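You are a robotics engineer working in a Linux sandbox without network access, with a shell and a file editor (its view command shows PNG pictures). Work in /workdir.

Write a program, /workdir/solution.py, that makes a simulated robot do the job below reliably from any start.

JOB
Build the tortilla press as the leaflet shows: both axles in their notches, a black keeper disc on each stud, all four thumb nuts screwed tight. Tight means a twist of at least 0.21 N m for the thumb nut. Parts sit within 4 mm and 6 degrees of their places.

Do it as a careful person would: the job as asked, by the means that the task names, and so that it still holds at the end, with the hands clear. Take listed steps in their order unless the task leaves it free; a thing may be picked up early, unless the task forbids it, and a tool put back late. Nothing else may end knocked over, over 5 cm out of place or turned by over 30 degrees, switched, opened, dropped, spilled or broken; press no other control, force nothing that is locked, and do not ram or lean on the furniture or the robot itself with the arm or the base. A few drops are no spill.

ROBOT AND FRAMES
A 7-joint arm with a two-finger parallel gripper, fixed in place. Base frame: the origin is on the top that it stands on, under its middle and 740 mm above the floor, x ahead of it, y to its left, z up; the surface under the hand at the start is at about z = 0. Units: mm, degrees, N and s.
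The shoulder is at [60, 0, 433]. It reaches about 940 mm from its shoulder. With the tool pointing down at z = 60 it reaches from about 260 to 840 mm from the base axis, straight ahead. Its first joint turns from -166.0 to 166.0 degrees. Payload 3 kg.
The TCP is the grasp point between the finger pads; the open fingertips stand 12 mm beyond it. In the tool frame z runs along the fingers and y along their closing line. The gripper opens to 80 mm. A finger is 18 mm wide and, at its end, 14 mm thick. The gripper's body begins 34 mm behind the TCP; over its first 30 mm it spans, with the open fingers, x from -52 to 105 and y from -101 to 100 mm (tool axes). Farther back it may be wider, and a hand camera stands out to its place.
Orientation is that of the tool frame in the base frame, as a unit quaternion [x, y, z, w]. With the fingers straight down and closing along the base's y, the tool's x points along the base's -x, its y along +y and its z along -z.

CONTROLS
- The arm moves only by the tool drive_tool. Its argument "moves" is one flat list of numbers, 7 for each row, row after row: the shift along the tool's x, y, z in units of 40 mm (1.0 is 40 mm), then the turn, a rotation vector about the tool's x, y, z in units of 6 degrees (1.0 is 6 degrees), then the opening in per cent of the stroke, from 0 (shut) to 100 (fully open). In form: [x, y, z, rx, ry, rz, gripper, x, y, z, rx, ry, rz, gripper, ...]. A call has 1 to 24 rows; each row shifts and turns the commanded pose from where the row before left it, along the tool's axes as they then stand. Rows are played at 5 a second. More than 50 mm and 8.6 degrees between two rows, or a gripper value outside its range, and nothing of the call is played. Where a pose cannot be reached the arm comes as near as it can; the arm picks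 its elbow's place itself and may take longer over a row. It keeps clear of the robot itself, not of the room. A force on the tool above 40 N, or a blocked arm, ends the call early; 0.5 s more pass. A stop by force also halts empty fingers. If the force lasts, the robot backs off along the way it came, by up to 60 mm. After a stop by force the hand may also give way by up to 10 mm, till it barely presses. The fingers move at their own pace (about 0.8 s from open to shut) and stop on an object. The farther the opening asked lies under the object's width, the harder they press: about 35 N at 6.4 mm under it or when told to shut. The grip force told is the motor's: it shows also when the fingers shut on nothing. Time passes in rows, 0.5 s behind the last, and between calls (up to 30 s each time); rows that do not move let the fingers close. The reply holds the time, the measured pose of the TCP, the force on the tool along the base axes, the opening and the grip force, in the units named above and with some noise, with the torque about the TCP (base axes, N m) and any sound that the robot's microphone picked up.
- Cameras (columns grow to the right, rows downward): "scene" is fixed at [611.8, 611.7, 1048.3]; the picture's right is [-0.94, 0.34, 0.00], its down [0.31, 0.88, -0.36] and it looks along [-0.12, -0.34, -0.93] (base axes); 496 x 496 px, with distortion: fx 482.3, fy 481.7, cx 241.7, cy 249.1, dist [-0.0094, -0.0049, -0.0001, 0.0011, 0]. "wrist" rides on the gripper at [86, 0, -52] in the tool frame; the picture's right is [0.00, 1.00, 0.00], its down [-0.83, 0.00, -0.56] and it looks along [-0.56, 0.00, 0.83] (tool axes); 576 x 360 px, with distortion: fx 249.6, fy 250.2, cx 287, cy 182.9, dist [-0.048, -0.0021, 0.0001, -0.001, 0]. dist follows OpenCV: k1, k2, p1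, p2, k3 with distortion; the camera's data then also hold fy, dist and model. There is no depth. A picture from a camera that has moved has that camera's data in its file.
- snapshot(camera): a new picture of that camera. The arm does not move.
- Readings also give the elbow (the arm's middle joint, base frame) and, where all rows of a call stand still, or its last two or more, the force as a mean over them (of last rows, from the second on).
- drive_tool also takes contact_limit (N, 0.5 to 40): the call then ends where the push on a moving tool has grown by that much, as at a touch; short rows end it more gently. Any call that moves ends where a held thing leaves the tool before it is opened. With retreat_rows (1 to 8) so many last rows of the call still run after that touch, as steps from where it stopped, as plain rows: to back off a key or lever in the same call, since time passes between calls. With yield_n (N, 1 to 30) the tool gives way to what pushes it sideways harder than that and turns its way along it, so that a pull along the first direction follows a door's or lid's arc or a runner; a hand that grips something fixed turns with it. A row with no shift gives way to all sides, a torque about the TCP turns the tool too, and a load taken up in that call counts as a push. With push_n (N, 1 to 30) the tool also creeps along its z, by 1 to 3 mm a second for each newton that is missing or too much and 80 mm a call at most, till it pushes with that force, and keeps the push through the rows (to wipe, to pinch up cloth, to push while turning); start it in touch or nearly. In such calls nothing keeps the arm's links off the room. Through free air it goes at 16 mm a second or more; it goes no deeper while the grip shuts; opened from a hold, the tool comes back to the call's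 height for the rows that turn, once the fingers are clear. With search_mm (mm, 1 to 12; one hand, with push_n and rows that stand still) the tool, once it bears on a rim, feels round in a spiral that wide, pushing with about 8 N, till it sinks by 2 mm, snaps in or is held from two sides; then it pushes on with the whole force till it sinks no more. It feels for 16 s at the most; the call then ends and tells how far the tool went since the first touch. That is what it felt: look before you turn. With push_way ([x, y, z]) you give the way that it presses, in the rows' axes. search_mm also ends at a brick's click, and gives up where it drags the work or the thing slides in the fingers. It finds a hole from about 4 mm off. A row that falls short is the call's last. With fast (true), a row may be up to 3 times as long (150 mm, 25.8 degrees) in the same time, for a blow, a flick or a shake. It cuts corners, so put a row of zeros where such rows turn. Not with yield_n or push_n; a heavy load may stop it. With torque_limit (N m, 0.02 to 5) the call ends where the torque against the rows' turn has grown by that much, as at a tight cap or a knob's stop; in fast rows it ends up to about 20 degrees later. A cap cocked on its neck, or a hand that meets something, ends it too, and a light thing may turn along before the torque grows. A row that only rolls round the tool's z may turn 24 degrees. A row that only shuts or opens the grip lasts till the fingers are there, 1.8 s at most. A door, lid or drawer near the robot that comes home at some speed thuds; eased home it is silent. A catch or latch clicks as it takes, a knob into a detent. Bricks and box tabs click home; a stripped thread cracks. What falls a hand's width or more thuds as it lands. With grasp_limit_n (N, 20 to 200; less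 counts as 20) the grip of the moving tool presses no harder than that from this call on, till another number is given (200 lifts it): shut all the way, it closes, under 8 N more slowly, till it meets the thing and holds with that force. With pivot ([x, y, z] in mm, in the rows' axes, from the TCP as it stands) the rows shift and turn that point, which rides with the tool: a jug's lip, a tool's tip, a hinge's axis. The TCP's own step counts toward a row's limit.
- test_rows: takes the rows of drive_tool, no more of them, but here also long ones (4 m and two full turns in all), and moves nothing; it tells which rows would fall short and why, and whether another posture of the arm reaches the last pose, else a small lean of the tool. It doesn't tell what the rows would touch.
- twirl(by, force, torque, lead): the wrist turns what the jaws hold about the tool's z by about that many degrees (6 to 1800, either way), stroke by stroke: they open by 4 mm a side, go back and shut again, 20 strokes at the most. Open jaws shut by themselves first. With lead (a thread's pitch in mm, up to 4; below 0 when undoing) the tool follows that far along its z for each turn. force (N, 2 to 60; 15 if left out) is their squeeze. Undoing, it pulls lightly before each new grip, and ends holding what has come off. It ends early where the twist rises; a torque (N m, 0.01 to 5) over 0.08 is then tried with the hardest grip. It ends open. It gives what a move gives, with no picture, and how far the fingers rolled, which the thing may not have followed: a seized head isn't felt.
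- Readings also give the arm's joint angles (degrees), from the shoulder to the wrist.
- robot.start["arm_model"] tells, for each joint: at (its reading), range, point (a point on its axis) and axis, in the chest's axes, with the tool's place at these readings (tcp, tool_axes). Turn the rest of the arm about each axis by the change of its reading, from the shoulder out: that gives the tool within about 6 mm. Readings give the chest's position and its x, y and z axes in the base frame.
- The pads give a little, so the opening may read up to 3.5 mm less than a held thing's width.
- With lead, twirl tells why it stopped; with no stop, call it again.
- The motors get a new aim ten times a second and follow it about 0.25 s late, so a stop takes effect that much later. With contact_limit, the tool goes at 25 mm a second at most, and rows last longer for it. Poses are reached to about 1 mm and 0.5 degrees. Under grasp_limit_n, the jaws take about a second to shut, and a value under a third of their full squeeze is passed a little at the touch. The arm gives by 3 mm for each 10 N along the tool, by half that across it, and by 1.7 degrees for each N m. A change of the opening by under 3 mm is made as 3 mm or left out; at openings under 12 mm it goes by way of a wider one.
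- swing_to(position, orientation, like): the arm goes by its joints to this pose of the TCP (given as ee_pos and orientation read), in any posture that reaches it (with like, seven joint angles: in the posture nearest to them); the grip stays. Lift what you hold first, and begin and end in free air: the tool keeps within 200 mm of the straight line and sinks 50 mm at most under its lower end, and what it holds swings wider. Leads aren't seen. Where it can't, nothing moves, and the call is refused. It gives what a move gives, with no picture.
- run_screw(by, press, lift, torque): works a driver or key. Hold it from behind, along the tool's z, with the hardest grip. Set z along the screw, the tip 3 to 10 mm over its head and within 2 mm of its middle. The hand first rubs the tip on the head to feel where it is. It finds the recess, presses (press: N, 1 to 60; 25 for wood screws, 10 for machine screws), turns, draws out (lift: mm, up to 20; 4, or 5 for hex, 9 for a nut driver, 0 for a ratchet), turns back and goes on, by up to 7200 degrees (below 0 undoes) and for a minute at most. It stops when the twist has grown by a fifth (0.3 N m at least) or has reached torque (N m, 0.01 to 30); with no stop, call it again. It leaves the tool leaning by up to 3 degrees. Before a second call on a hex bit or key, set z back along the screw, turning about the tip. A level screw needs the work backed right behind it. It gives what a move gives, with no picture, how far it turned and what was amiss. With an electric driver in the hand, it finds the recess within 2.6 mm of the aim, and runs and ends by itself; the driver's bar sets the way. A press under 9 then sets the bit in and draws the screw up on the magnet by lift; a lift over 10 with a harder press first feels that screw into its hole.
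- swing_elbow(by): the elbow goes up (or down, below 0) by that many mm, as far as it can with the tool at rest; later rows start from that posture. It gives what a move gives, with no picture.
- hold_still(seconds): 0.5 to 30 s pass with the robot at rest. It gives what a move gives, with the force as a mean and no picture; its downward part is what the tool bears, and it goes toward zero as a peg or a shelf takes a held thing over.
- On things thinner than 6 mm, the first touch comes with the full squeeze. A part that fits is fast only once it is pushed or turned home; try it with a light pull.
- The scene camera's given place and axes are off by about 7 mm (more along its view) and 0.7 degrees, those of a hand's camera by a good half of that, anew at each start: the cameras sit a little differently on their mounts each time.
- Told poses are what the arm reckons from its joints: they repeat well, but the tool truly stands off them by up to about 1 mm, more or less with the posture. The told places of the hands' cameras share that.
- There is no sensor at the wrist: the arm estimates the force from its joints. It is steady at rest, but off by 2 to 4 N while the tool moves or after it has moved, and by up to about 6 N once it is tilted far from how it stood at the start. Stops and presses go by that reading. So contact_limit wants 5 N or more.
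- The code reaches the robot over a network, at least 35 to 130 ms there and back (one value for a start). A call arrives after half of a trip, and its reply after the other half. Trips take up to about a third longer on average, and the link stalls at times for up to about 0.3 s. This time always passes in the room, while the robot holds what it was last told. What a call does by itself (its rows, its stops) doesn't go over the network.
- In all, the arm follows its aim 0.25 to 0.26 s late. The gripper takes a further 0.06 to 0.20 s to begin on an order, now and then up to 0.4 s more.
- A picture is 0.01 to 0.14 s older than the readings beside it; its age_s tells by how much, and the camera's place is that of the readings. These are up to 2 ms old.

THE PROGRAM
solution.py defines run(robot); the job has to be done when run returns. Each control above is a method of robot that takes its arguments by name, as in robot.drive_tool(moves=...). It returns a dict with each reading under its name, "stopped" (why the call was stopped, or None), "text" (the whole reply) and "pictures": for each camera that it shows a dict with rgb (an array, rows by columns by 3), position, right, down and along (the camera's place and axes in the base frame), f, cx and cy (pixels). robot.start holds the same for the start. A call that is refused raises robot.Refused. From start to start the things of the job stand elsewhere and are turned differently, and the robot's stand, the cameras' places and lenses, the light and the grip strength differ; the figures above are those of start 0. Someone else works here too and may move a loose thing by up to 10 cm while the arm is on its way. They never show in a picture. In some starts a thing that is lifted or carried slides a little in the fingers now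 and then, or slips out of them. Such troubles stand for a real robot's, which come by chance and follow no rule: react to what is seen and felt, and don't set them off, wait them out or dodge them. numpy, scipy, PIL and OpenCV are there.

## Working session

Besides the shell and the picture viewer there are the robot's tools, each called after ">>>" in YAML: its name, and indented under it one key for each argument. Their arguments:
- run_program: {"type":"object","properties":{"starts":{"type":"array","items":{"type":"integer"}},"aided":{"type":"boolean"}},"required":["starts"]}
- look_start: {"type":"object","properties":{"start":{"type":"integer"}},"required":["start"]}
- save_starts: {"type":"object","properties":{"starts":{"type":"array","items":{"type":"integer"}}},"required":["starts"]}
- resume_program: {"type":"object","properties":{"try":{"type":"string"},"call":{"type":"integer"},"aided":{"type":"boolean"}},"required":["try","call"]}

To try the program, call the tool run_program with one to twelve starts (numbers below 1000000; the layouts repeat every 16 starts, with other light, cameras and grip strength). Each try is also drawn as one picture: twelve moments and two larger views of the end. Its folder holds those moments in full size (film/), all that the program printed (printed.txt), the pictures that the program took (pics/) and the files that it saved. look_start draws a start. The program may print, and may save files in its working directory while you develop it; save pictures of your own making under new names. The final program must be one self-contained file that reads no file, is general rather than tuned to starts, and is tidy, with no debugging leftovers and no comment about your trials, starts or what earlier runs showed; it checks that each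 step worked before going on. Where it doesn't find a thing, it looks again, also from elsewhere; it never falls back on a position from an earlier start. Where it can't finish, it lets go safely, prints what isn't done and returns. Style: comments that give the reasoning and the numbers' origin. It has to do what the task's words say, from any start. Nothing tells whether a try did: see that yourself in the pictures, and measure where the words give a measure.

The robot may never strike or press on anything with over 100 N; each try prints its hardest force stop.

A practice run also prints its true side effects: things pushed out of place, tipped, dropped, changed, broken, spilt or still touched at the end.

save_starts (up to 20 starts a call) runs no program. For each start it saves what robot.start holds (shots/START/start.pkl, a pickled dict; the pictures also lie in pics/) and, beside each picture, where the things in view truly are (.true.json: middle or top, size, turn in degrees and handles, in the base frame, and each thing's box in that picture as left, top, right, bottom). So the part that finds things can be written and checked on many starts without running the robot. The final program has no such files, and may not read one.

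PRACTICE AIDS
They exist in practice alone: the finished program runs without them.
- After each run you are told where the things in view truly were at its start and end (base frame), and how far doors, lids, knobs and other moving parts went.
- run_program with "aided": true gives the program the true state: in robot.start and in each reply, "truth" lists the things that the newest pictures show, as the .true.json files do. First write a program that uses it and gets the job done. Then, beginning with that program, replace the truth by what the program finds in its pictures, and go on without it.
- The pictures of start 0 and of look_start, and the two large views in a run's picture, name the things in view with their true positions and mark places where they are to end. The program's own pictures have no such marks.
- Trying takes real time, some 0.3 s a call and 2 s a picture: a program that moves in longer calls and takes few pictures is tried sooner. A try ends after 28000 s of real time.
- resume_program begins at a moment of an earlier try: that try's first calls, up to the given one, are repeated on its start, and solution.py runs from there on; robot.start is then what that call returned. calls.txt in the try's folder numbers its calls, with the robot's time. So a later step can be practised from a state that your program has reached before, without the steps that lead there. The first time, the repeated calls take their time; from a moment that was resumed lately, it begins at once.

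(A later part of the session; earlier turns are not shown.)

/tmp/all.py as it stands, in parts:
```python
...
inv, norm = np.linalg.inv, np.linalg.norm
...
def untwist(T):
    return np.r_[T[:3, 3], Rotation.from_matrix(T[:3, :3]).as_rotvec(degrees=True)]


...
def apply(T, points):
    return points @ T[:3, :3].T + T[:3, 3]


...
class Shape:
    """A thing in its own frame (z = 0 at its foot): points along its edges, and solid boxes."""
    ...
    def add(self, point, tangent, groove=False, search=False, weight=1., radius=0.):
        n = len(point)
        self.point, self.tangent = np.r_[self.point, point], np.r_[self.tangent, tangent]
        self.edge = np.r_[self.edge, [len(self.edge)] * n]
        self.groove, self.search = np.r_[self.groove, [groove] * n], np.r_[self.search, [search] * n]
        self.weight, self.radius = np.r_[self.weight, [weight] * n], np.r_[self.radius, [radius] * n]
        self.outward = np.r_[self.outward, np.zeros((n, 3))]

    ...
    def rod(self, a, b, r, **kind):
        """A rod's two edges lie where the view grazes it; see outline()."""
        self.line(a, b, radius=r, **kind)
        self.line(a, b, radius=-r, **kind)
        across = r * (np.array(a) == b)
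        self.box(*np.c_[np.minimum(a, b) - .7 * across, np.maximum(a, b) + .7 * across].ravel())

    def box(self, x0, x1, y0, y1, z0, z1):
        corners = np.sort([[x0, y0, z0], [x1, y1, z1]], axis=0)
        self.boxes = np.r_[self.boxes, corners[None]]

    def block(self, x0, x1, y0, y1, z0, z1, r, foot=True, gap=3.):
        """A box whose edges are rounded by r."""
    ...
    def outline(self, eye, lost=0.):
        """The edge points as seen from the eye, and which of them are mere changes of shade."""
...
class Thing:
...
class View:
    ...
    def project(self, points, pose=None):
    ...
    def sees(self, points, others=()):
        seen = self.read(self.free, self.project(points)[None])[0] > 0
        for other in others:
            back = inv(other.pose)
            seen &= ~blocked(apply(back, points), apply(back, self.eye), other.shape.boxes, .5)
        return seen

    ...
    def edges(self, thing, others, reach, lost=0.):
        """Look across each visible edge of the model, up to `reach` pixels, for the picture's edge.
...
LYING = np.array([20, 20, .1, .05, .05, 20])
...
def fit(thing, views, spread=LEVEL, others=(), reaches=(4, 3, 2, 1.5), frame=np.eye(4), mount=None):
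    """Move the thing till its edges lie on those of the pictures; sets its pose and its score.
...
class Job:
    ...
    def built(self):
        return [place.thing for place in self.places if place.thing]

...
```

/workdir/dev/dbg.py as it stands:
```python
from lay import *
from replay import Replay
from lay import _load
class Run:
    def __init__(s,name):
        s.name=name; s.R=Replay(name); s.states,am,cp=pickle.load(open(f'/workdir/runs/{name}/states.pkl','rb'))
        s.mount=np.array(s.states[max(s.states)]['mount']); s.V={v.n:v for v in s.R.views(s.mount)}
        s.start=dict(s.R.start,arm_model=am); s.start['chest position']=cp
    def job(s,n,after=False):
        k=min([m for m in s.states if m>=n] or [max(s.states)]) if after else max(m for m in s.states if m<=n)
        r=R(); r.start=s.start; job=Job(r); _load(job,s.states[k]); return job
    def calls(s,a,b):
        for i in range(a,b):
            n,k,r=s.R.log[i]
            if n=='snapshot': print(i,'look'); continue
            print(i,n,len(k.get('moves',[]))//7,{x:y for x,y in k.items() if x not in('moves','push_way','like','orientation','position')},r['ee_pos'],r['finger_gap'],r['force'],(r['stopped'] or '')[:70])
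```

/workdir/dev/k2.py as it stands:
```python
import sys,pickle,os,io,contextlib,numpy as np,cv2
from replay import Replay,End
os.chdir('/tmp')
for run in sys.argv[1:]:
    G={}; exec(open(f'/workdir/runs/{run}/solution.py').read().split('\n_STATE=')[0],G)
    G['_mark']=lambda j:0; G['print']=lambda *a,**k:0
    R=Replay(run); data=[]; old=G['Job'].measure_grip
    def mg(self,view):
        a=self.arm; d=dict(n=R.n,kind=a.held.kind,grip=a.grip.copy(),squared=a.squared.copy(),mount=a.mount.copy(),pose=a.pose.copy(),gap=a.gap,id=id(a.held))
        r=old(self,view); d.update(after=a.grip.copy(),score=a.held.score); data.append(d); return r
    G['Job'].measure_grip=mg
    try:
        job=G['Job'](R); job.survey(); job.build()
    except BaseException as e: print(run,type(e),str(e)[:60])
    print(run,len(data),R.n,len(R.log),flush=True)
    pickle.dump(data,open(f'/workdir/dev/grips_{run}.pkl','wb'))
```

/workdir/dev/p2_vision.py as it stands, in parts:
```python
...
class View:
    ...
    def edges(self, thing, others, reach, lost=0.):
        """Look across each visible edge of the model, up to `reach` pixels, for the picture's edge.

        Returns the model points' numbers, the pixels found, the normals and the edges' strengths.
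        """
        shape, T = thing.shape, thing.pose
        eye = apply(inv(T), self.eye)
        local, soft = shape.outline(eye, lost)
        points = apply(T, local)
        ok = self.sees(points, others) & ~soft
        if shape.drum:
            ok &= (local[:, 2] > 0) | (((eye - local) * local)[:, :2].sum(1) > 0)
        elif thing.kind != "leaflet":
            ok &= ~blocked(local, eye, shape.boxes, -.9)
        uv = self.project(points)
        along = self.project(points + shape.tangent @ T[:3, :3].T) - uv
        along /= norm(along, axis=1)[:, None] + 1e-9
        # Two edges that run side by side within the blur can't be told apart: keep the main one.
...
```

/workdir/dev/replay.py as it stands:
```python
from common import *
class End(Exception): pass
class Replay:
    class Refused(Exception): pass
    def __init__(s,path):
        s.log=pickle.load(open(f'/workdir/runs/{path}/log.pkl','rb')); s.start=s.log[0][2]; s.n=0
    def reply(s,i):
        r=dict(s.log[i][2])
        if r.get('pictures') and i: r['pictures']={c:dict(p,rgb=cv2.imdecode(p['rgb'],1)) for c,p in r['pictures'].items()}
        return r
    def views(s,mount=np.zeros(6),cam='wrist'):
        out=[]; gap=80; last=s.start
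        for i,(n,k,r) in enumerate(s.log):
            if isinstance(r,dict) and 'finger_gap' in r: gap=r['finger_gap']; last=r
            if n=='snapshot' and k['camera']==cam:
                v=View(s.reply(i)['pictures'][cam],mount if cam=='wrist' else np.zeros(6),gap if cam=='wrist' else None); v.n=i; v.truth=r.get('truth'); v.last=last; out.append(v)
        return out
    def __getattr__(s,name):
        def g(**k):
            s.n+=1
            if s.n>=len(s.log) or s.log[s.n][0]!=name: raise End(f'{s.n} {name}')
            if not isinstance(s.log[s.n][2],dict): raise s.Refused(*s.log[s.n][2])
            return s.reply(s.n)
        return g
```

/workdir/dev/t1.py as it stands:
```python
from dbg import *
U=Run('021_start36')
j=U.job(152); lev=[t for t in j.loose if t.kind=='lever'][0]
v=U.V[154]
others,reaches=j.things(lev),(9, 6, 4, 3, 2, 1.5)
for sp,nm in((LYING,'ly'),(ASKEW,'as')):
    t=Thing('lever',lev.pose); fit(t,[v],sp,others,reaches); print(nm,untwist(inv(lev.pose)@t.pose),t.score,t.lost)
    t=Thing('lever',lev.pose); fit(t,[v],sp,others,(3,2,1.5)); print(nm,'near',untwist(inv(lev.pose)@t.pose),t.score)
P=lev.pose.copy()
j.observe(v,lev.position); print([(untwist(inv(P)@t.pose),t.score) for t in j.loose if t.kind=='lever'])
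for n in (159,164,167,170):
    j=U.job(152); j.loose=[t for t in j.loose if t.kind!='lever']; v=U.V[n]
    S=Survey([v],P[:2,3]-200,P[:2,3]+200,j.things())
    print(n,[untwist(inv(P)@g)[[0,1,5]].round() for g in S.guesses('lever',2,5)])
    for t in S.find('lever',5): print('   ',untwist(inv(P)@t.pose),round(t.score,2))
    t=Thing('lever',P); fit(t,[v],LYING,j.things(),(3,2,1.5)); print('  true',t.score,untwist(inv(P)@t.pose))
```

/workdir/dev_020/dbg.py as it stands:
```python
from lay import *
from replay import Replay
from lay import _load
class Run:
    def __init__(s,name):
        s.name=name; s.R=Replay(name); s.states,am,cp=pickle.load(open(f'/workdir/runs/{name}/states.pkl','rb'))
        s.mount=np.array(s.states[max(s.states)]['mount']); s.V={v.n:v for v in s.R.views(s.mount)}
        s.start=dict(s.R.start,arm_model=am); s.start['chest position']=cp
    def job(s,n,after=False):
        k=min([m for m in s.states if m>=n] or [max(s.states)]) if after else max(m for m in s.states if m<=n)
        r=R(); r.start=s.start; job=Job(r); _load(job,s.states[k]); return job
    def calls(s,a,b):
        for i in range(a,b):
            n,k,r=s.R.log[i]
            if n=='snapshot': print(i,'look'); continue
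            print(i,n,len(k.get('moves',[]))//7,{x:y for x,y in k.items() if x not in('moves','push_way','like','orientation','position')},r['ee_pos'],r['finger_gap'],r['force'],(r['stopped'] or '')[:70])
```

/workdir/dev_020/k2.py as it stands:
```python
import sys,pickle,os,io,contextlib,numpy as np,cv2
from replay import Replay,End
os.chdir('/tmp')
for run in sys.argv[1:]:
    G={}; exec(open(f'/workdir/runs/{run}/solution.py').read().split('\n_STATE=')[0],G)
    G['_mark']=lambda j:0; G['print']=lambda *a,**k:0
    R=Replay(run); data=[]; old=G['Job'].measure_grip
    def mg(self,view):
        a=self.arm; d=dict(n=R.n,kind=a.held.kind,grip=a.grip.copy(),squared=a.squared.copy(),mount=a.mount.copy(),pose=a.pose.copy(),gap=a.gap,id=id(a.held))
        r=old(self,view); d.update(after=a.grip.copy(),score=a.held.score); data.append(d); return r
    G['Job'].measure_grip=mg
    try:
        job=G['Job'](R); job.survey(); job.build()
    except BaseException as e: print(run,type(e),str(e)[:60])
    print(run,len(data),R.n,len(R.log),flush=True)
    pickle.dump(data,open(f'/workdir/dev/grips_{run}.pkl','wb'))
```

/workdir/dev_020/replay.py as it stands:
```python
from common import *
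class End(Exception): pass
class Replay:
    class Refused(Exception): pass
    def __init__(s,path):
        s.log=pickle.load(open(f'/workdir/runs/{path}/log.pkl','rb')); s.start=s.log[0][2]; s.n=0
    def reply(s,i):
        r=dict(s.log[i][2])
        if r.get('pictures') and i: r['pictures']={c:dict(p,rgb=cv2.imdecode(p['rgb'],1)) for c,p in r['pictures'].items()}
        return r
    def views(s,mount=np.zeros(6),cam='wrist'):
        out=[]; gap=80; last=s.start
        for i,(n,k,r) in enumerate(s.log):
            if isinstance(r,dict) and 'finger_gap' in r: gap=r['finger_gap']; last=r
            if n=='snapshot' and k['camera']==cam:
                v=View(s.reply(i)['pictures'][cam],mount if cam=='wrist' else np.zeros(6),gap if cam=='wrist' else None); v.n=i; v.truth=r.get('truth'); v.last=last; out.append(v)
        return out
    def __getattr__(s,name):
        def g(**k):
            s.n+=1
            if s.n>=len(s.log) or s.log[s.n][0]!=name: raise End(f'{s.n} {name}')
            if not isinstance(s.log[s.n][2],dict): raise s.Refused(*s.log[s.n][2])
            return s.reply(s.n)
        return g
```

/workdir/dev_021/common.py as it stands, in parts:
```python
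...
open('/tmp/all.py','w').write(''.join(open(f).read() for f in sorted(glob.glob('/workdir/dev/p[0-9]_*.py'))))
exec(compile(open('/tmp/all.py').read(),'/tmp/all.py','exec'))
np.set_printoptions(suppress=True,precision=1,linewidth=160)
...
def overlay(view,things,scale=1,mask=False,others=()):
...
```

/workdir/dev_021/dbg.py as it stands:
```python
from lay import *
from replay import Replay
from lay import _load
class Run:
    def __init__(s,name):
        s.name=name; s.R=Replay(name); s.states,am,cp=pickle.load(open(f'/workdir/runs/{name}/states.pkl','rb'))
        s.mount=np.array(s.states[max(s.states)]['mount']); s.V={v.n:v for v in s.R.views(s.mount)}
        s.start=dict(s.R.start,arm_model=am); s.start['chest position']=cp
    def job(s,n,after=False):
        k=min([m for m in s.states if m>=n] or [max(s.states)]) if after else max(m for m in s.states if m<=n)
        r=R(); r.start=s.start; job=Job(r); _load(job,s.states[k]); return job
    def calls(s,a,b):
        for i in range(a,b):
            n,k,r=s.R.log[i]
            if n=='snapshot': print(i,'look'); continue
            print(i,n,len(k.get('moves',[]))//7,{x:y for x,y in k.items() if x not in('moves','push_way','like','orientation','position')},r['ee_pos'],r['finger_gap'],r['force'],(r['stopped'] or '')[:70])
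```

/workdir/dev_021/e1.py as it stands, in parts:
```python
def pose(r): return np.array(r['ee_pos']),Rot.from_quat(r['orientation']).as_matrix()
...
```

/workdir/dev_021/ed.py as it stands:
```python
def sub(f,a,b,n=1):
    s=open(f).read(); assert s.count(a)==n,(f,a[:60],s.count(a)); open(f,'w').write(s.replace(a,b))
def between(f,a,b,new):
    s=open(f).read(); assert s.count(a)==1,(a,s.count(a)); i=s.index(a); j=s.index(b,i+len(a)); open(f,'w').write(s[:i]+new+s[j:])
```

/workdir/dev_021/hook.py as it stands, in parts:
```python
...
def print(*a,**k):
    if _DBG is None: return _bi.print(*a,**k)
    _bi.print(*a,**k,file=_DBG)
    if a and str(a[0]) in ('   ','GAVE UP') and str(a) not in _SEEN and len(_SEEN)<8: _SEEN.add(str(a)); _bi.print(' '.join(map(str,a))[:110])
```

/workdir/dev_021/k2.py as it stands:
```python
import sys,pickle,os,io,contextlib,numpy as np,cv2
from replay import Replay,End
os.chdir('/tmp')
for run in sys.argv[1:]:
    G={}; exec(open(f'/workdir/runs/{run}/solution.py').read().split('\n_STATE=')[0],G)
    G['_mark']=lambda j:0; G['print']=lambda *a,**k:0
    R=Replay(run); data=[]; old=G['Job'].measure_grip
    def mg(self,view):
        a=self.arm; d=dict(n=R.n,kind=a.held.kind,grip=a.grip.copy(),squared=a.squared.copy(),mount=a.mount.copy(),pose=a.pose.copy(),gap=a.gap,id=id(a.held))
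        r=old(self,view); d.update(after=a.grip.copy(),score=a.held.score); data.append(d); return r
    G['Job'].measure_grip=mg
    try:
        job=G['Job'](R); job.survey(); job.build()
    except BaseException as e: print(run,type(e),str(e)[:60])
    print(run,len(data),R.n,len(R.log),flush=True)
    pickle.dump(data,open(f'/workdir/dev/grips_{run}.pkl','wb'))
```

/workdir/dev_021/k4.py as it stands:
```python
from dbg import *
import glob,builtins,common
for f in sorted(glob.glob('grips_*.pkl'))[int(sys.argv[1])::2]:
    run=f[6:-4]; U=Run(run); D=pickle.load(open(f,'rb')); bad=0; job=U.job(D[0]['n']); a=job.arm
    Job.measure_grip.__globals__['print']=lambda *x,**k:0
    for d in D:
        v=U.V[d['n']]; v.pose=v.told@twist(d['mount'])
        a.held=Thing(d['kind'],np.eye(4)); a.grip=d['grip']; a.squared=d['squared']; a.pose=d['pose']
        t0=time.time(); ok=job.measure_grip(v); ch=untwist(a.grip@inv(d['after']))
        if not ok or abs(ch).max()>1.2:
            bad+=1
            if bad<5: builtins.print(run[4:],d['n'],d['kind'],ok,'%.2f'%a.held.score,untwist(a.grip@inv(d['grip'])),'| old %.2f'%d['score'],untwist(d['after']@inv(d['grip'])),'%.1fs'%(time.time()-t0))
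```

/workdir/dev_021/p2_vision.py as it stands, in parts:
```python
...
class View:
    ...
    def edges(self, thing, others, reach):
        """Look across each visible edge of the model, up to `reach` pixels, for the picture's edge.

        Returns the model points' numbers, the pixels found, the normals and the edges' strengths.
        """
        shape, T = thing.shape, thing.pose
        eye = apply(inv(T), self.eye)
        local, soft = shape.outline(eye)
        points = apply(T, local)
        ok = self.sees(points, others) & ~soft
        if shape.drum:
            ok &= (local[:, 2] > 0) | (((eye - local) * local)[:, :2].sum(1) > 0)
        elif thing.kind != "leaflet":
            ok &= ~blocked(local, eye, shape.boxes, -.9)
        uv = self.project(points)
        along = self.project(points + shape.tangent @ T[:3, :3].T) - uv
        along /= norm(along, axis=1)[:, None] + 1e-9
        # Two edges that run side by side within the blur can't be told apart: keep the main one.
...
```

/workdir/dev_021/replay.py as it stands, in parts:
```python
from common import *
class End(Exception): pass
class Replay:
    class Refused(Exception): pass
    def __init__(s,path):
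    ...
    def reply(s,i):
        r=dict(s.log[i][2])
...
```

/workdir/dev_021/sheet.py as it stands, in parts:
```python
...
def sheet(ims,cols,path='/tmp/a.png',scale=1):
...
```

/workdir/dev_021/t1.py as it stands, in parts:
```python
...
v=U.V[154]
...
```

```bash
cd /workdir/dev; python - <<'E'
from ed import *
f='p2_vision.py'
sub(f,'''        local, soft = shape.outline(eye, lost)
        points = apply(T, local)
''','''        local, soft = shape.outline(eye)
        points = apply(T, shape.outline(eye, lost)[0])
''')
E
python t1.py; (python k4.py 0 > /tmp/k0 &  python k4.py 1 > /tmp/k1; wait); grep lever /tmp/k0 /tmp/k1
```

```text
ly [ 2.  -0.3 -0.   0.  -0.  -0.3] 0.9268018018018018 1.3518419151627592
ly near [ 0.5  0.9  0.   0.  -0.  -0.4] 0.7124112778022921
as [ 2.2  0.6 -2.7  2.9 -1.6 -0.2] 0.9193899782135075 1.1347041338534394
as near [-2.7 -1.3 -1.5 -5.1 -8.  -0.1] 0.6800267437099593
[(array([ 2. , -0.3, -0.1,  0. , -0. , -0.3]), 0.9268018018018018)]
159 [array([ -1.,   1., 180.]), array([ 35.,  -2., 180.]), array([-37.,  -2., 180.]), array([-73.,   1., 180.]), array([ 71.,   1., 180.])]
    [-0.7 -0.7  2.8  0.  -0.  -0.2] 0.91
    [-26.3  -0.6  -2.2   0.   -0.  179.8] 0.79
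    [-57.   -0.5  -2.2   0.   -0.  179.8] 0.76
    [22.9 -0.8 -2.2  0.   0.  -0.2] 0.71
    [59.  -1.  -2.2  0.   0.  -0.3] 0.61
  true 0.8223742269377673 [-0.4 -0.7  0.   0.  -0.  -0.2]
164 [array([  5.,   1., 180.]), array([ 41.,  -2., 180.]), array([-34.,   1., 180.]), array([-73.,   1., 180.]), array([ 77.,   1., 180.])]
    [ 3.5 -0.6 -2.5  0.   0.  -0.2] 0.92
    [-14.6  -0.6  -2.2   0.   -0.  179.8] 0.83
    [-57.   -0.4  -2.2   0.   -0.  179.8] 0.78
    [25.2 -0.7 -2.2  0.   0.  -0.2] 0.7
    [59.8 -0.9 -2.2  0.   0.  -0.3] 0.7
  true 0.9207048458149778 [ 1.6 -0.6 -0.  -0.   0.  -0.2]
167 [array([ 20.,   1., 180.]), array([-16.,  -2., 180.]), array([ 56.,  -2., 180.]), array([-52.,   1., 180.]), array([-88.,  -2., 180.])]
    [  3.3  -0.5  -2.3   0.   -0.  179.8] 0.95
    [  3.2  -0.5  -2.2   0.   -0.  179.8] 0.95
    [-37.3  -0.4  -2.3   0.   -0.  179.8] 0.8
    [-72.1  -0.2  -2.3   0.   -0.  179.8] 0.75
    [58.7 -0.8 -2.2  0.   0.  -0.2] 0.66
  true 0.9207048458149778 [ 2.2 -0.5 -0.  -0.  -0.  -0.2]
170 [array([  2.,   1., 180.]), array([-34.,  -2., 180.]), array([ 38.,  -2., 180.]), array([-70.,   1., 180.]), array([ 74.,   1., 180.])]
    [-0.3 -0.5  1.2  0.  -0.  -0.3] 0.87
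    [-42.   -0.3  -2.3   0.   -0.  179.7] 0.81
    [-54.   -0.2  -2.3   0.   -0.  179.7] 0.79
    [40.  -0.7 -2.2  0.   0.  -0.3] 0.69
    [58.6 -0.7 -2.4  0.   0.  -0.3] 0.66
  true 0.866756662442029 [-0.2 -0.5  0.   0.  -0.  -0.3]
/tmp/k0:start16 178 lever True 0.64 [-1.2  0.2  2.8  0.1  0.1 -0.4] | old 0.63 [ 0.2 -0.1 -1.4  0.2  1.4 -0.7] 0.0s
/tmp/k0:start16 183 lever True 0.67 [ 1.3  0.3 -3.2 -0.1  0.4  0.3] | old 0.65 [-0.1  0.3  0.8  0.  -1.4  0.4] 0.0s
/tmp/k0:start16 186 lever True 0.69 [-1.1  0.   2.6 -0.1  0.1 -0.1] | old 0.62 [ 0.   0.  -0.1 -0.  -0.1 -0. ] 0.0sTraceback (most recent call last):
  File "/workdir/dev/k4.py", line 4, in <module>
    run=f[6:-4]; U=Run(run); D=pickle.load(open(f,'rb')); bad=0; job=U.job(D[0]['n']); a=job.arm
                   ~~~^^^^^
  File "/workdir/dev/dbg.py", line 7, in __init__
    s.mount=np.array(s.states[max(s.states)]['mount']); s.V={v.n:v for v in s.R.views(s.mount)}
                                                                            ~~~~~~~~~^^^^^^^^^
  File "/workdir/dev/replay.py", line 16, in views
    v=View(s.reply(i)['pictures'][cam],mount if cam=='wrist' else np.zeros(6),gap if cam=='wrist' else None); v.n=i; v.truth=r.get('truth'); v.last=last; out.append(v)
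      ^^^^
NameError: name 'View' is not defined
```

```bash
cd /workdir/dev; sed -i "s#open('/tmp/all.py','w').write(''.join(\(.*\)))#_SRC=''.join(\1)#; s#exec(compile(open('/tmp/all.py').read(),'/tmp/all.py','exec'))#open('/tmp/all.py','w').write(_SRC); exec(compile(_SRC,'/tmp/all.py','exec'))#" common.py; head -6 common.py; cat > t2.py <<'E'
from dbg import *
ims=[]
for run in ('020_start16','020_start19','020_start22','020_start23','020_start25','020_start26','020_start28','020_start29'):
    U=Run(run); D=[d for d in pickle.load(open(f'grips_{run}.pkl','rb')) if d['kind']=='lever']
    if not D: continue
    d=D[-1]; v=U.V[d['n']]; t=Thing('lever',d['pose']@d['after'])
    c=v.project(apply(t.pose,np.array([96,0,10.5]))).astype(int)
    im=overlay(v,[t],2); y=max(0,2*c[1]-110); ims.append(im[y:y+220,2*c[0]-260:2*c[0]+260])
sheet(ims,2)
E
python t2.py
```

```text
import sys,os,pickle,json,glob,time
sys.path.insert(0,'/workdir/dev')
from sheet import *
_SRC=''.join(open(f).read() for f in sorted(glob.glob('/workdir/dev/p[0-9]_*.py')))
open('/tmp/all.py','w').write(_SRC); exec(compile(_SRC,'/tmp/all.py','exec'))
np.set_printoptions(suppress=True,precision=1,linewidth=160)
```

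View /tmp/a.png

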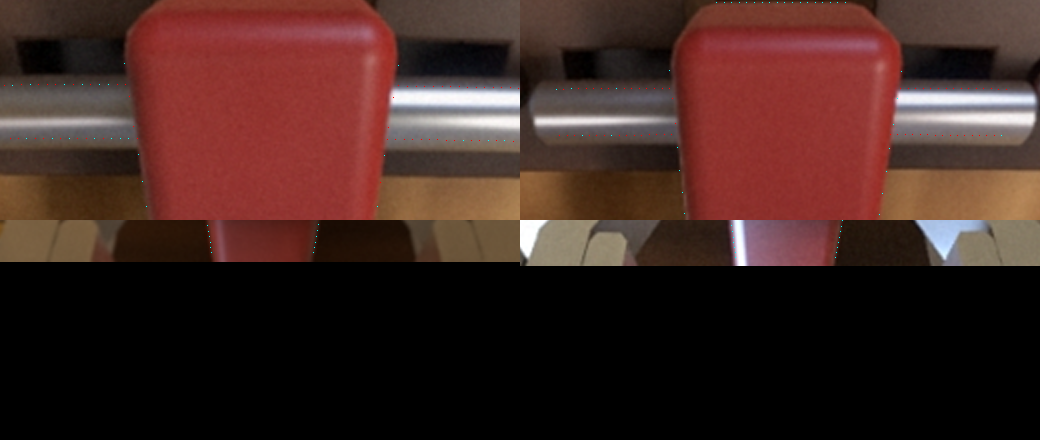

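```bash
cd /workdir/dev; cat > t2.py <<'E'
from dbg import *
from scipy.optimize import least_squares
def rods(kind,x,z,r,y0,y1):
    s=Shape()
    for side in (-1,1):
        s.rod([x,side*(y0+2),z],[x,side*y1,z],r,gap=1)
        a=np.radians(np.arange(30,151,10)); s.add(np.c_[x+r*np.cos(a),0*a+side*y1,z+r*np.sin(a)],np.c_[-np.sin(a),0*a,np.cos(a)])
    s.boxes=s.boxes[:0]; s.box(0,1,0,1,-50,-49)
    return s
for kind,p0,y0 in (('lever',[96,11,4,32],12.5),('plate',[-86,22,4,54],30)):
  obs=[]
  for run in ('021_start34','021_start39','021_start42','021_start43','021_start45','021_start47'):
    U=Run(run); N=sorted(U.states); j=U.job(N[0]); th=[t for t in j.loose if t.kind==kind][0]
    cand=[]
    for n,v in U.V.items():
        t=Thing(kind,th.pose); c=apply(t.pose,np.array([[p0[0],0,p0[1]]]))
        if n>N[0] and norm(c[0]-v.eye)<190 and v.sees(c)[0]:
            fit(t,[v],LYING,(),(3,2,1.5))
            if t.score>.7: obs.append((v,t.pose))
    jj=U.job(N[-1]); th=[t for t in jj.built() if t.kind==kind][0]
    for n,v in U.V.items():
        t=Thing(kind,th.pose); c=apply(t.pose,np.array([[p0[0],0,p0[1]]]))
        if kind=='plate' and n>N[0] and norm(c[0]-v.eye)<170 and v.sees(c)[0] and n<150:
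            fit(t,[v],LYING,(),(3,2,1.5))
            if t.score>.7: obs.append((v,t.pose))
    del U
  p=np.array(p0,float)
  for reach in (4,3,2):
    F=[]
    for v,T in obs:
        t=Thing(kind,T); t.shape=rods(kind,*p[:3],y0,p[3]); F.append((v,T,*v.edges(t,[],reach),t.shape))
    def res(q):
        s=rods(kind,*q[:3],y0,q[3]); out=[]
        for v,T,i,uv,n,st,s0 in F:
            if len(s.point)!=len(s0.point): s=rods(kind,*q[:3],y0,p[3]); s.point[abs(s.point[:,1])==p[3],1]*=q[3]/p[3]
            out.append(((v.project(apply(T,s.outline(apply(inv(T),v.eye))[0][i]))-uv)*n).sum(1)*st)
        return np.concatenate(out)
    r=least_squares(res,p,loss='cauchy',f_scale=.7,diff_step=1e-3); p=r.x; print(kind,len(obs),p.round(2).tolist(),np.median(abs(r.fun)))
E
python t2.py
```

```text
lever 6 [96.44, 12.16, 2.93, 31.01] 0.397744992668974
lever 6 [96.63, 12.92, 2.84, 30.58] 0.45261638179057956
lever 6 [96.64, 12.99, 2.82, 30.51] 0.3363869581664407
plate 3 [-85.57, 22.18, 2.74, 52.98] 0.5258315164916186
plate 3 [-85.49, 22.27, 2.63, 52.86] 0.3479018847324945
plate 3 [-85.55, 22.26, 2.6, 52.86] 0.17986838209295225
```

```bash
cd /workdir/runs; for r in 021_start{34,39,42,43,44,45,47} 020_start{16,19,22,25,28}; do echo "== $r"; awk '/press lever/{f=1} /keeper disc/{f=0} f' $r/debug.txt 2>/dev/null | grep -E "plan|grip|lowered|placed|rocked|felt|   the|   it" | cut -c1-100 | head -14; done
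```

```text
== 021_start34
[193]   plan lever cost 9.9 open 35 [-50.0, 0.0, 14.0, 0.0, 0.0, 0.0] [0.0, 0.0, 0.0]
  grip [-1.3, -0.4, 2.4, 0.1, 1.0, 0.2] 0.85 2 25.1
  grip [0.1, 0.1, -0.5, 0.1, -0.4, -0.3] 0.87 2 25.1
  grip [-0.1, 0.0, -0.0, 0.2, -0.1, -0.3] 0.87 2 25.1
[209]   lowered [-0.2, -0.3, 0.9, -0.1, -0.1, 0.1] h -0.9 [-1.0, 1.4, 6.6]
  placed [0.4, -0.2, -0.4, 0.1, 0.1, 0.2] 0.87
== 021_start39
[143]   plan lever cost 1.0 open 35 [30.0, 0.0, 14.0, 0.0, 0.0, 180.0] [0.0, 0.0, 0.0]
  grip [-0.9, 0.1, 2.4, -0.6, 0.5, 0.3] 0.76 2 24.8
  grip [-5.7, 0.1, 0.5, 0.1, -0.0, 0.2] 0.66 6 24.8
  grip [-0.0, 0.2, 0.2, 0.1, 0.2, 0.2] 0.66 2 24.8
  lowered [0.2, 0.1, -2.0, 0.1, 0.7, 0.2] h 2.0 [-0.1, 0.5, 1.8]
  rocked [-0.1, -0.4, -2.0, -0.1, 0.1, 0.2] [-0.7, 0.0, 1.8]
  rocked [0.1, 0.1, -2.0, -0.2, -0.0, 0.2] [0.3, 2.3, 3.1]
  rocked [0.7, -0.4, -2.1, -0.0, -0.0, 0.3] [-1.1, 2.2, 4.1]
  grip [5.4, 0.2, -1.0, -0.6, 4.3, 0.1] 0.64 4 24.8
  grip [0.0, 0.2, -0.2, 0.1, -0.1, 0.1] 0.58 47 24.8
  grip [0.2, -0.0, -0.5, -0.2, 0.5, -0.1] 0.63 2 24.8
  grip [0.0, -0.0, 0.1, 0.1, 0.0, -0.1] 0.64 2 24.8
[177]   lowered [0.4, -0.2, 2.0, 0.1, 0.3, -0.0] h -2.0 [1.4, -1.9, 4.1]
  placed [-3.2, 0.5, -0.2, 0.2, -0.8, 0.2] 0.83
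== 021_start42
[127]   plan lever cost 1.0 open 35 [30.0, 0.0, 14.0, 0.0, 0.0, 180.0] [0.0, 0.0, 0.0]
  grip [-0.4, 0.3, 1.1, -0.8, -0.3, 0.1] 0.84 2 24.8
  grip [-0.1, 0.1, 1.1, -0.6, 1.7, -0.0] 0.62 2 24.8
  grip [0.0, 0.1, -0.0, 0.0, -0.1, -0.0] 0.66 2 24.8
[141]   lowered [0.0, -0.1, 1.6, -0.2, 0.0, -0.0] h -1.6 [0.9, 1.7, 3.8]
  placed [0.3, 0.2, -0.2, 0.5, -0.1, 0.1] 0.84
== 021_start43
[174]   plan lever cost 1.0 open 35 [30.0, 0.0, 14.0, 0.0, 0.0, 180.0] [0.0, 0.0, 0.0]
  grip [-0.2, 0.4, -0.6, -0.5, -2.0, -0.2] 0.64 4 24.7
  grip [-2.0, 0.1, 1.6, 0.3, 2.4, 0.3] 0.65 27 24.7
  grip [0.1, -0.1, -0.3, 0.2, 0.1, 0.3] 0.72 2 24.7
  lowered [-0.3, 0.1, -2.0, 0.1, 0.0, 0.0] h 2.0 [1.3, -2.8, -0.1]
  rocked [-0.5, -0.2, 1.4, -0.0, 0.0, 0.0] [1.1, -0.2, 3.4]
  placed [0.3, 0.7, -0.5, 0.0, 0.1, -0.1] 0.88
== 021_start44
[435]   plan lever cost 8.8 open 35 [30.0, 0.0, 16.0, -47.0, 0.0, 174.0] [0.0, 0.0, -0.0]
  grip [-0.5, 0.1, 2.2, 0.3, 0.8, 0.4] 0.72 2 24.8
  grip [-0.0, -0.0, 0.9, 0.2, 0.3, 0.2] 0.66 2 24.8
  grip [-0.8, 0.2, -1.0, 0.2, 0.4, 0.0] 0.76 2 25.0
  grip [-0.3, 0.1, 0.4, 0.0, 0.5, -0.1] 0.81 2 24.8
  lowered [-0.9, 0.0, 1.4, -0.1, 0.7, -0.2] h -1.7 [3.0, -1.5, 2.7]
  placed [0.0, -0.3, 3.8, 1.2, 3.7, -0.1] 0.86
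    the lever does not sit in its place
[467]   plan lever cost 7.8 open 35 [30.0, 0.0, 14.0, 0.0, 0.0, 180.0] [0.0, 0.0, 0.0]
  grip [-0.7, -0.3, 1.5, -0.6, 1.5, 0.2] 0.63 2 25.0
  grip [0.0, -0.2, -0.3, -0.2, 0.5, 0.3] 0.62 2 25.0
  grip [-0.0, -0.2, 0.1, -0.3, 0.0, 0.3] 0.60 47 25.0
  lowered [-0.2, 0.7, 1.5, -0.0, 0.1, 0.2] h -1.5 [-0.4, -2.1, 0.9]
  placed [0.0, -0.7, 0.5, 0.2, -0.2, 0.1] 0.85
== 021_start45
[201]   plan lever cost 9.2 open 35 [30.0, 0.0, 16.0, -47.0, 0.0, 174.0] [0.0, 0.0, -0.0]
  grip [-0.0, -0.1, 1.4, 0.0, -0.1, -0.2] 0.63 2 24.8
    the lever slipped out of the fingers
  plan lever cost 10.2 open 35 [-50.0, 0.0, 14.0, 0.0, 0.0, 0.0] [0.0, 0.0, 0.0]
  grip [7.0, -0.3, 1.3, -0.0, 0.7, -0.0] 0.67 5 24.8
  grip [0.3, -0.1, -0.4, -0.0, -0.2, -0.1] 0.62 2 24.8
  grip [7.3, -0.1, -0.1, -0.1, -0.3, -0.1] 0.88 5 24.8
  grip [-0.0, -0.1, -0.0, -0.1, 0.1, -0.1] 0.88 2 24.8
[242]   lowered [0.1, -0.2, 1.0, 0.1, -0.3, -0.3] h -1.0 [-1.6, -1.4, 1.4]
  placed [1.0, -0.3, -0.9, -0.3, -0.1, 0.5] 0.83
== 021_start47
[152]   plan lever cost 10.2 open 35 [-50.0, 0.0, 14.0, 0.0, 0.0, 0.0] [0.0, 0.0, 0.0]
  grip [-1.3, 0.0, 2.0, 0.1, 0.7, 0.0] 0.83 2 24.8
  grip [0.1, 0.4, -0.3, 0.0, 0.1, -0.2] 0.85 2 24.8
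  grip [0.0, 0.4, -0.2, 0.0, -0.4, -0.1] 0.84 2 24.8
  grip [-0.0, 0.4, 0.0, 0.0, 0.0, -0.1] 0.84 2 24.8
  lowered [0.1, -0.4, 1.3, -0.5, 0.1, 0.3] h -1.3 [-0.3, 0.9, -0.3]
  placed [-0.2, -0.4, -1.2, -0.3, -0.3, 0.0] 0.77
== 020_start16
[139]   plan lever cost 6.8 open 35 [-50.0, 0.0, 14.0, 0.0, 0.0, 0.0] [0.0, 0.0, 0.0]
  grip [-0.9, -0.1, 1.5, 0.2, 0.9, 0.1] 0.84 1 24.6
  grip [0.2, 0.5, -0.6, -0.2, -0.3, -0.5] 0.86 1 24.6
  grip [-0.0, 0.0, -0.1, 0.0, -0.2, 0.0] 0.86 1 24.6
[159]   lowered [-0.3, -0.6, 1.5, 0.2, -1.1, 0.3] h -1.5 [1.6, 1.0, 2.2]
  placed [1.7, -2.1, 4.2, 0.8, -8.1, -0.0] 0.79
    the lever does not sit in its place
[165]   plan lever cost 9.6 open 35 [30.0, 0.0, 14.0, 0.0, 0.0, 180.0] [0.0, 0.0, 0.0]
  grip [-0.4, -0.2, 0.1, -0.1, 1.4, 0.4] 0.67 1 24.6
  grip [0.2, -0.1, -1.4, 0.2, 1.4, -0.7] 0.63 33 24.6
  grip [-0.1, 0.3, 0.8, 0.0, -1.4, 0.4] 0.65 2 24.6
  grip [0.0, 0.0, -0.1, -0.0, -0.1, -0.0] 0.62 1 24.6
  lowered [-0.3, 0.2, 1.3, 0.1, 0.3, 0.1] h -1.3 [0.3, 0.1, 0.7]
  placed [0.0, -0.7, 0.3, 0.2, -0.3, 0.4] 0.83
== 020_start19
[168]   plan lever cost 6.8 open 35 [-50.0, 0.0, 14.0, 0.0, 0.0, 0.0] [0.0, 0.0, 0.0]
  grip [-1.0, -0.3, 1.7, 0.1, 1.0, 0.1] 0.88 1 24.8
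  grip [-0.1, 0.6, 0.4, -0.2, 0.7, -0.5] 0.83 1 24.8
  grip [0.0, -0.0, -0.3, 0.1, -0.4, 0.0] 0.79 1 24.8
  grip [0.0, 0.0, 0.0, -0.0, 0.1, -0.0] 0.82 1 24.8
[195]   lowered [-0.4, 0.2, 1.9, 0.3, 0.0, -0.1] h -1.9 [2.0, 0.9, 3.7]
  placed [1.5, -1.4, 4.3, -1.1, -7.7, -0.0] 0.75
    the lever does not sit in its place
[200]   plan lever cost 8.5 open 35 [30.0, 0.0, 14.0, 0.0, 0.0, 180.0] [0.0, 0.0, 0.0]
  grip [-0.3, -0.3, 2.6, -0.5, 0.8, 0.1] 0.67 1 24.8
  grip [0.1, 0.3, -0.1, 0.5, -1.5, 0.1] 0.63 1 24.8
  grip [0.1, -0.1, -0.6, 0.0, 0.5, -0.2] 0.68 1 24.8
  grip [-0.0, -0.1, 0.2, -0.1, 0.2, 0.0] 0.64 1 24.8
[223]   lowered [-0.3, -0.0, 2.1, 0.0, 0.5, -0.3] h -2.1 [1.8, 1.9, 1.8]
== 020_start22
== 020_start25
[147]   plan lever cost 7.0 open 35 [-50.0, 0.0, 14.0, 0.0, 0.0, 0.0] [0.0, 0.0, 0.0]
  grip [-0.7, -0.3, 1.1, 0.2, 1.3, 0.4] 0.85 1 24.8
  grip [0.2, 0.4, -1.3, -0.1, -1.6, -0.3] 0.84 1 24.8
  grip [0.0, -0.0, -0.1, -0.0, -0.1, -0.0] 0.86 1 24.8
  lowered [-0.6, 0.0, -0.3, -0.2, -0.1, 0.1] h 0.3 [-0.7, -0.5, 2.0]
  placed [-1.1, 0.0, 0.3, -0.2, 0.3, -0.2] 0.82
== 020_start28
[149]   plan lever cost 6.9 open 35 [-50.0, 0.0, 14.0, 0.0, 0.0, 0.0] [0.0, 0.0, 0.0]
  grip [-0.8, -0.1, 1.3, 0.1, 0.7, -0.1] 0.78 1 24.8
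  grip [-0.0, 0.4, 0.3, -0.1, 0.4, -0.3] 0.84 1 24.8
  grip [0.0, -0.1, -0.3, 0.0, -0.2, 0.1] 0.84 1 24.8
  grip [0.0, -0.0, -0.0, 0.0, 0.1, -0.0] 0.83 1 24.8
[176]   lowered [-0.1, -0.1, 1.4, 0.0, 0.3, 0.1] h -1.4 [-2.1, -1.2, 3.8]
  placed [0.1, -0.1, -0.9, 0.1, -0.2, 0.0] 0.79
```

```bash
cd /workdir/dev; (python k2.py 021_start39 021_start42 021_start43 021_start47 & python k2.py 021_start44 021_start45 021_start34; wait) 2>&1 | tail; cat > t2.py <<'E'
from dbg import *
ims=[]
s=Shape(); s.block(-108, 108, -12.5, 12.5, 0, 22, 3); body=s
s=Shape(); s.block(-108, 108, -12.5, 12.5, 0, 22, 3)
for side in (-1,1):
    s.rod([96,side*12.5,11],[96,side*32,11],4.,gap=1)
    a=np.radians(np.arange(20,161,10)); s.add(np.c_[96+4*np.cos(a),0*a+side*32,11+4*np.sin(a)],np.c_[-np.sin(a),0*a,np.cos(a)])
for run in ('021_start39','021_start42','021_start43','021_start44'):
  U=Run(run); D=[d for d in pickle.load(open(f'grips_{run}.pkl','rb')) if d['kind']=='lever']
  for d in (D[0],D[-1]):
    v=U.V[d['n']]; t=Thing('lever',d['pose']@d['after']); t.shape=body
    fit(t,[v],np.array([5, .5, 5, 1, 8, 1]),(),(4,3,2,1.5),frame=inv(d['after'])); print(t.score,untwist(inv(d['pose'])@t.pose@inv(d['squared'])))
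    t.shape=s
    c=v.project(apply(t.pose,np.array([96,0,10.5]))).astype(int)
    im=overlay(v,[t],3); y=max(0,3*c[1]-150); ims.append(cv2.resize(im[y:y+260,max(0,3*c[0]-440):3*c[0]+440],None,fx=.75,fy=.75,interpolation=cv2.INTER_AREA))
sheet(ims,2)
E
python t2.py
```

```text
021_start39 45 470 473
021_start44 100 847 850
021_start42 41 419 422
021_start45 41 535 538
021_start43 46 470 473
021_start34 39 477 480
021_start47 41 456 459
0.8650220585496802 [-0.8  0.1  2.9 -0.   0.9  0.2]
0.7831325301204819 [-0.8  0.1  3.   0.2  5.2  0.1]
0.8115942028985508 [ 0.6  0.2  1.4 -0.1 -1.1 -0.2]
0.8493150684931506 [ 0.6  0.1  1.9  0.   1.2 -0. ]
0.6542923372299945 [-0.3  0.1  1.3  0.  -0.7  0.1]
0.8 [-2.1 -0.   1.2  0.   0.8  0.2]
0.8235294117647058 [ 0.5  0.3  0.8  0.1 -0.2  0. ]
0.6980079650878906 [-0.4 -0.2  1.2  0.1  1.4  0.2]
```

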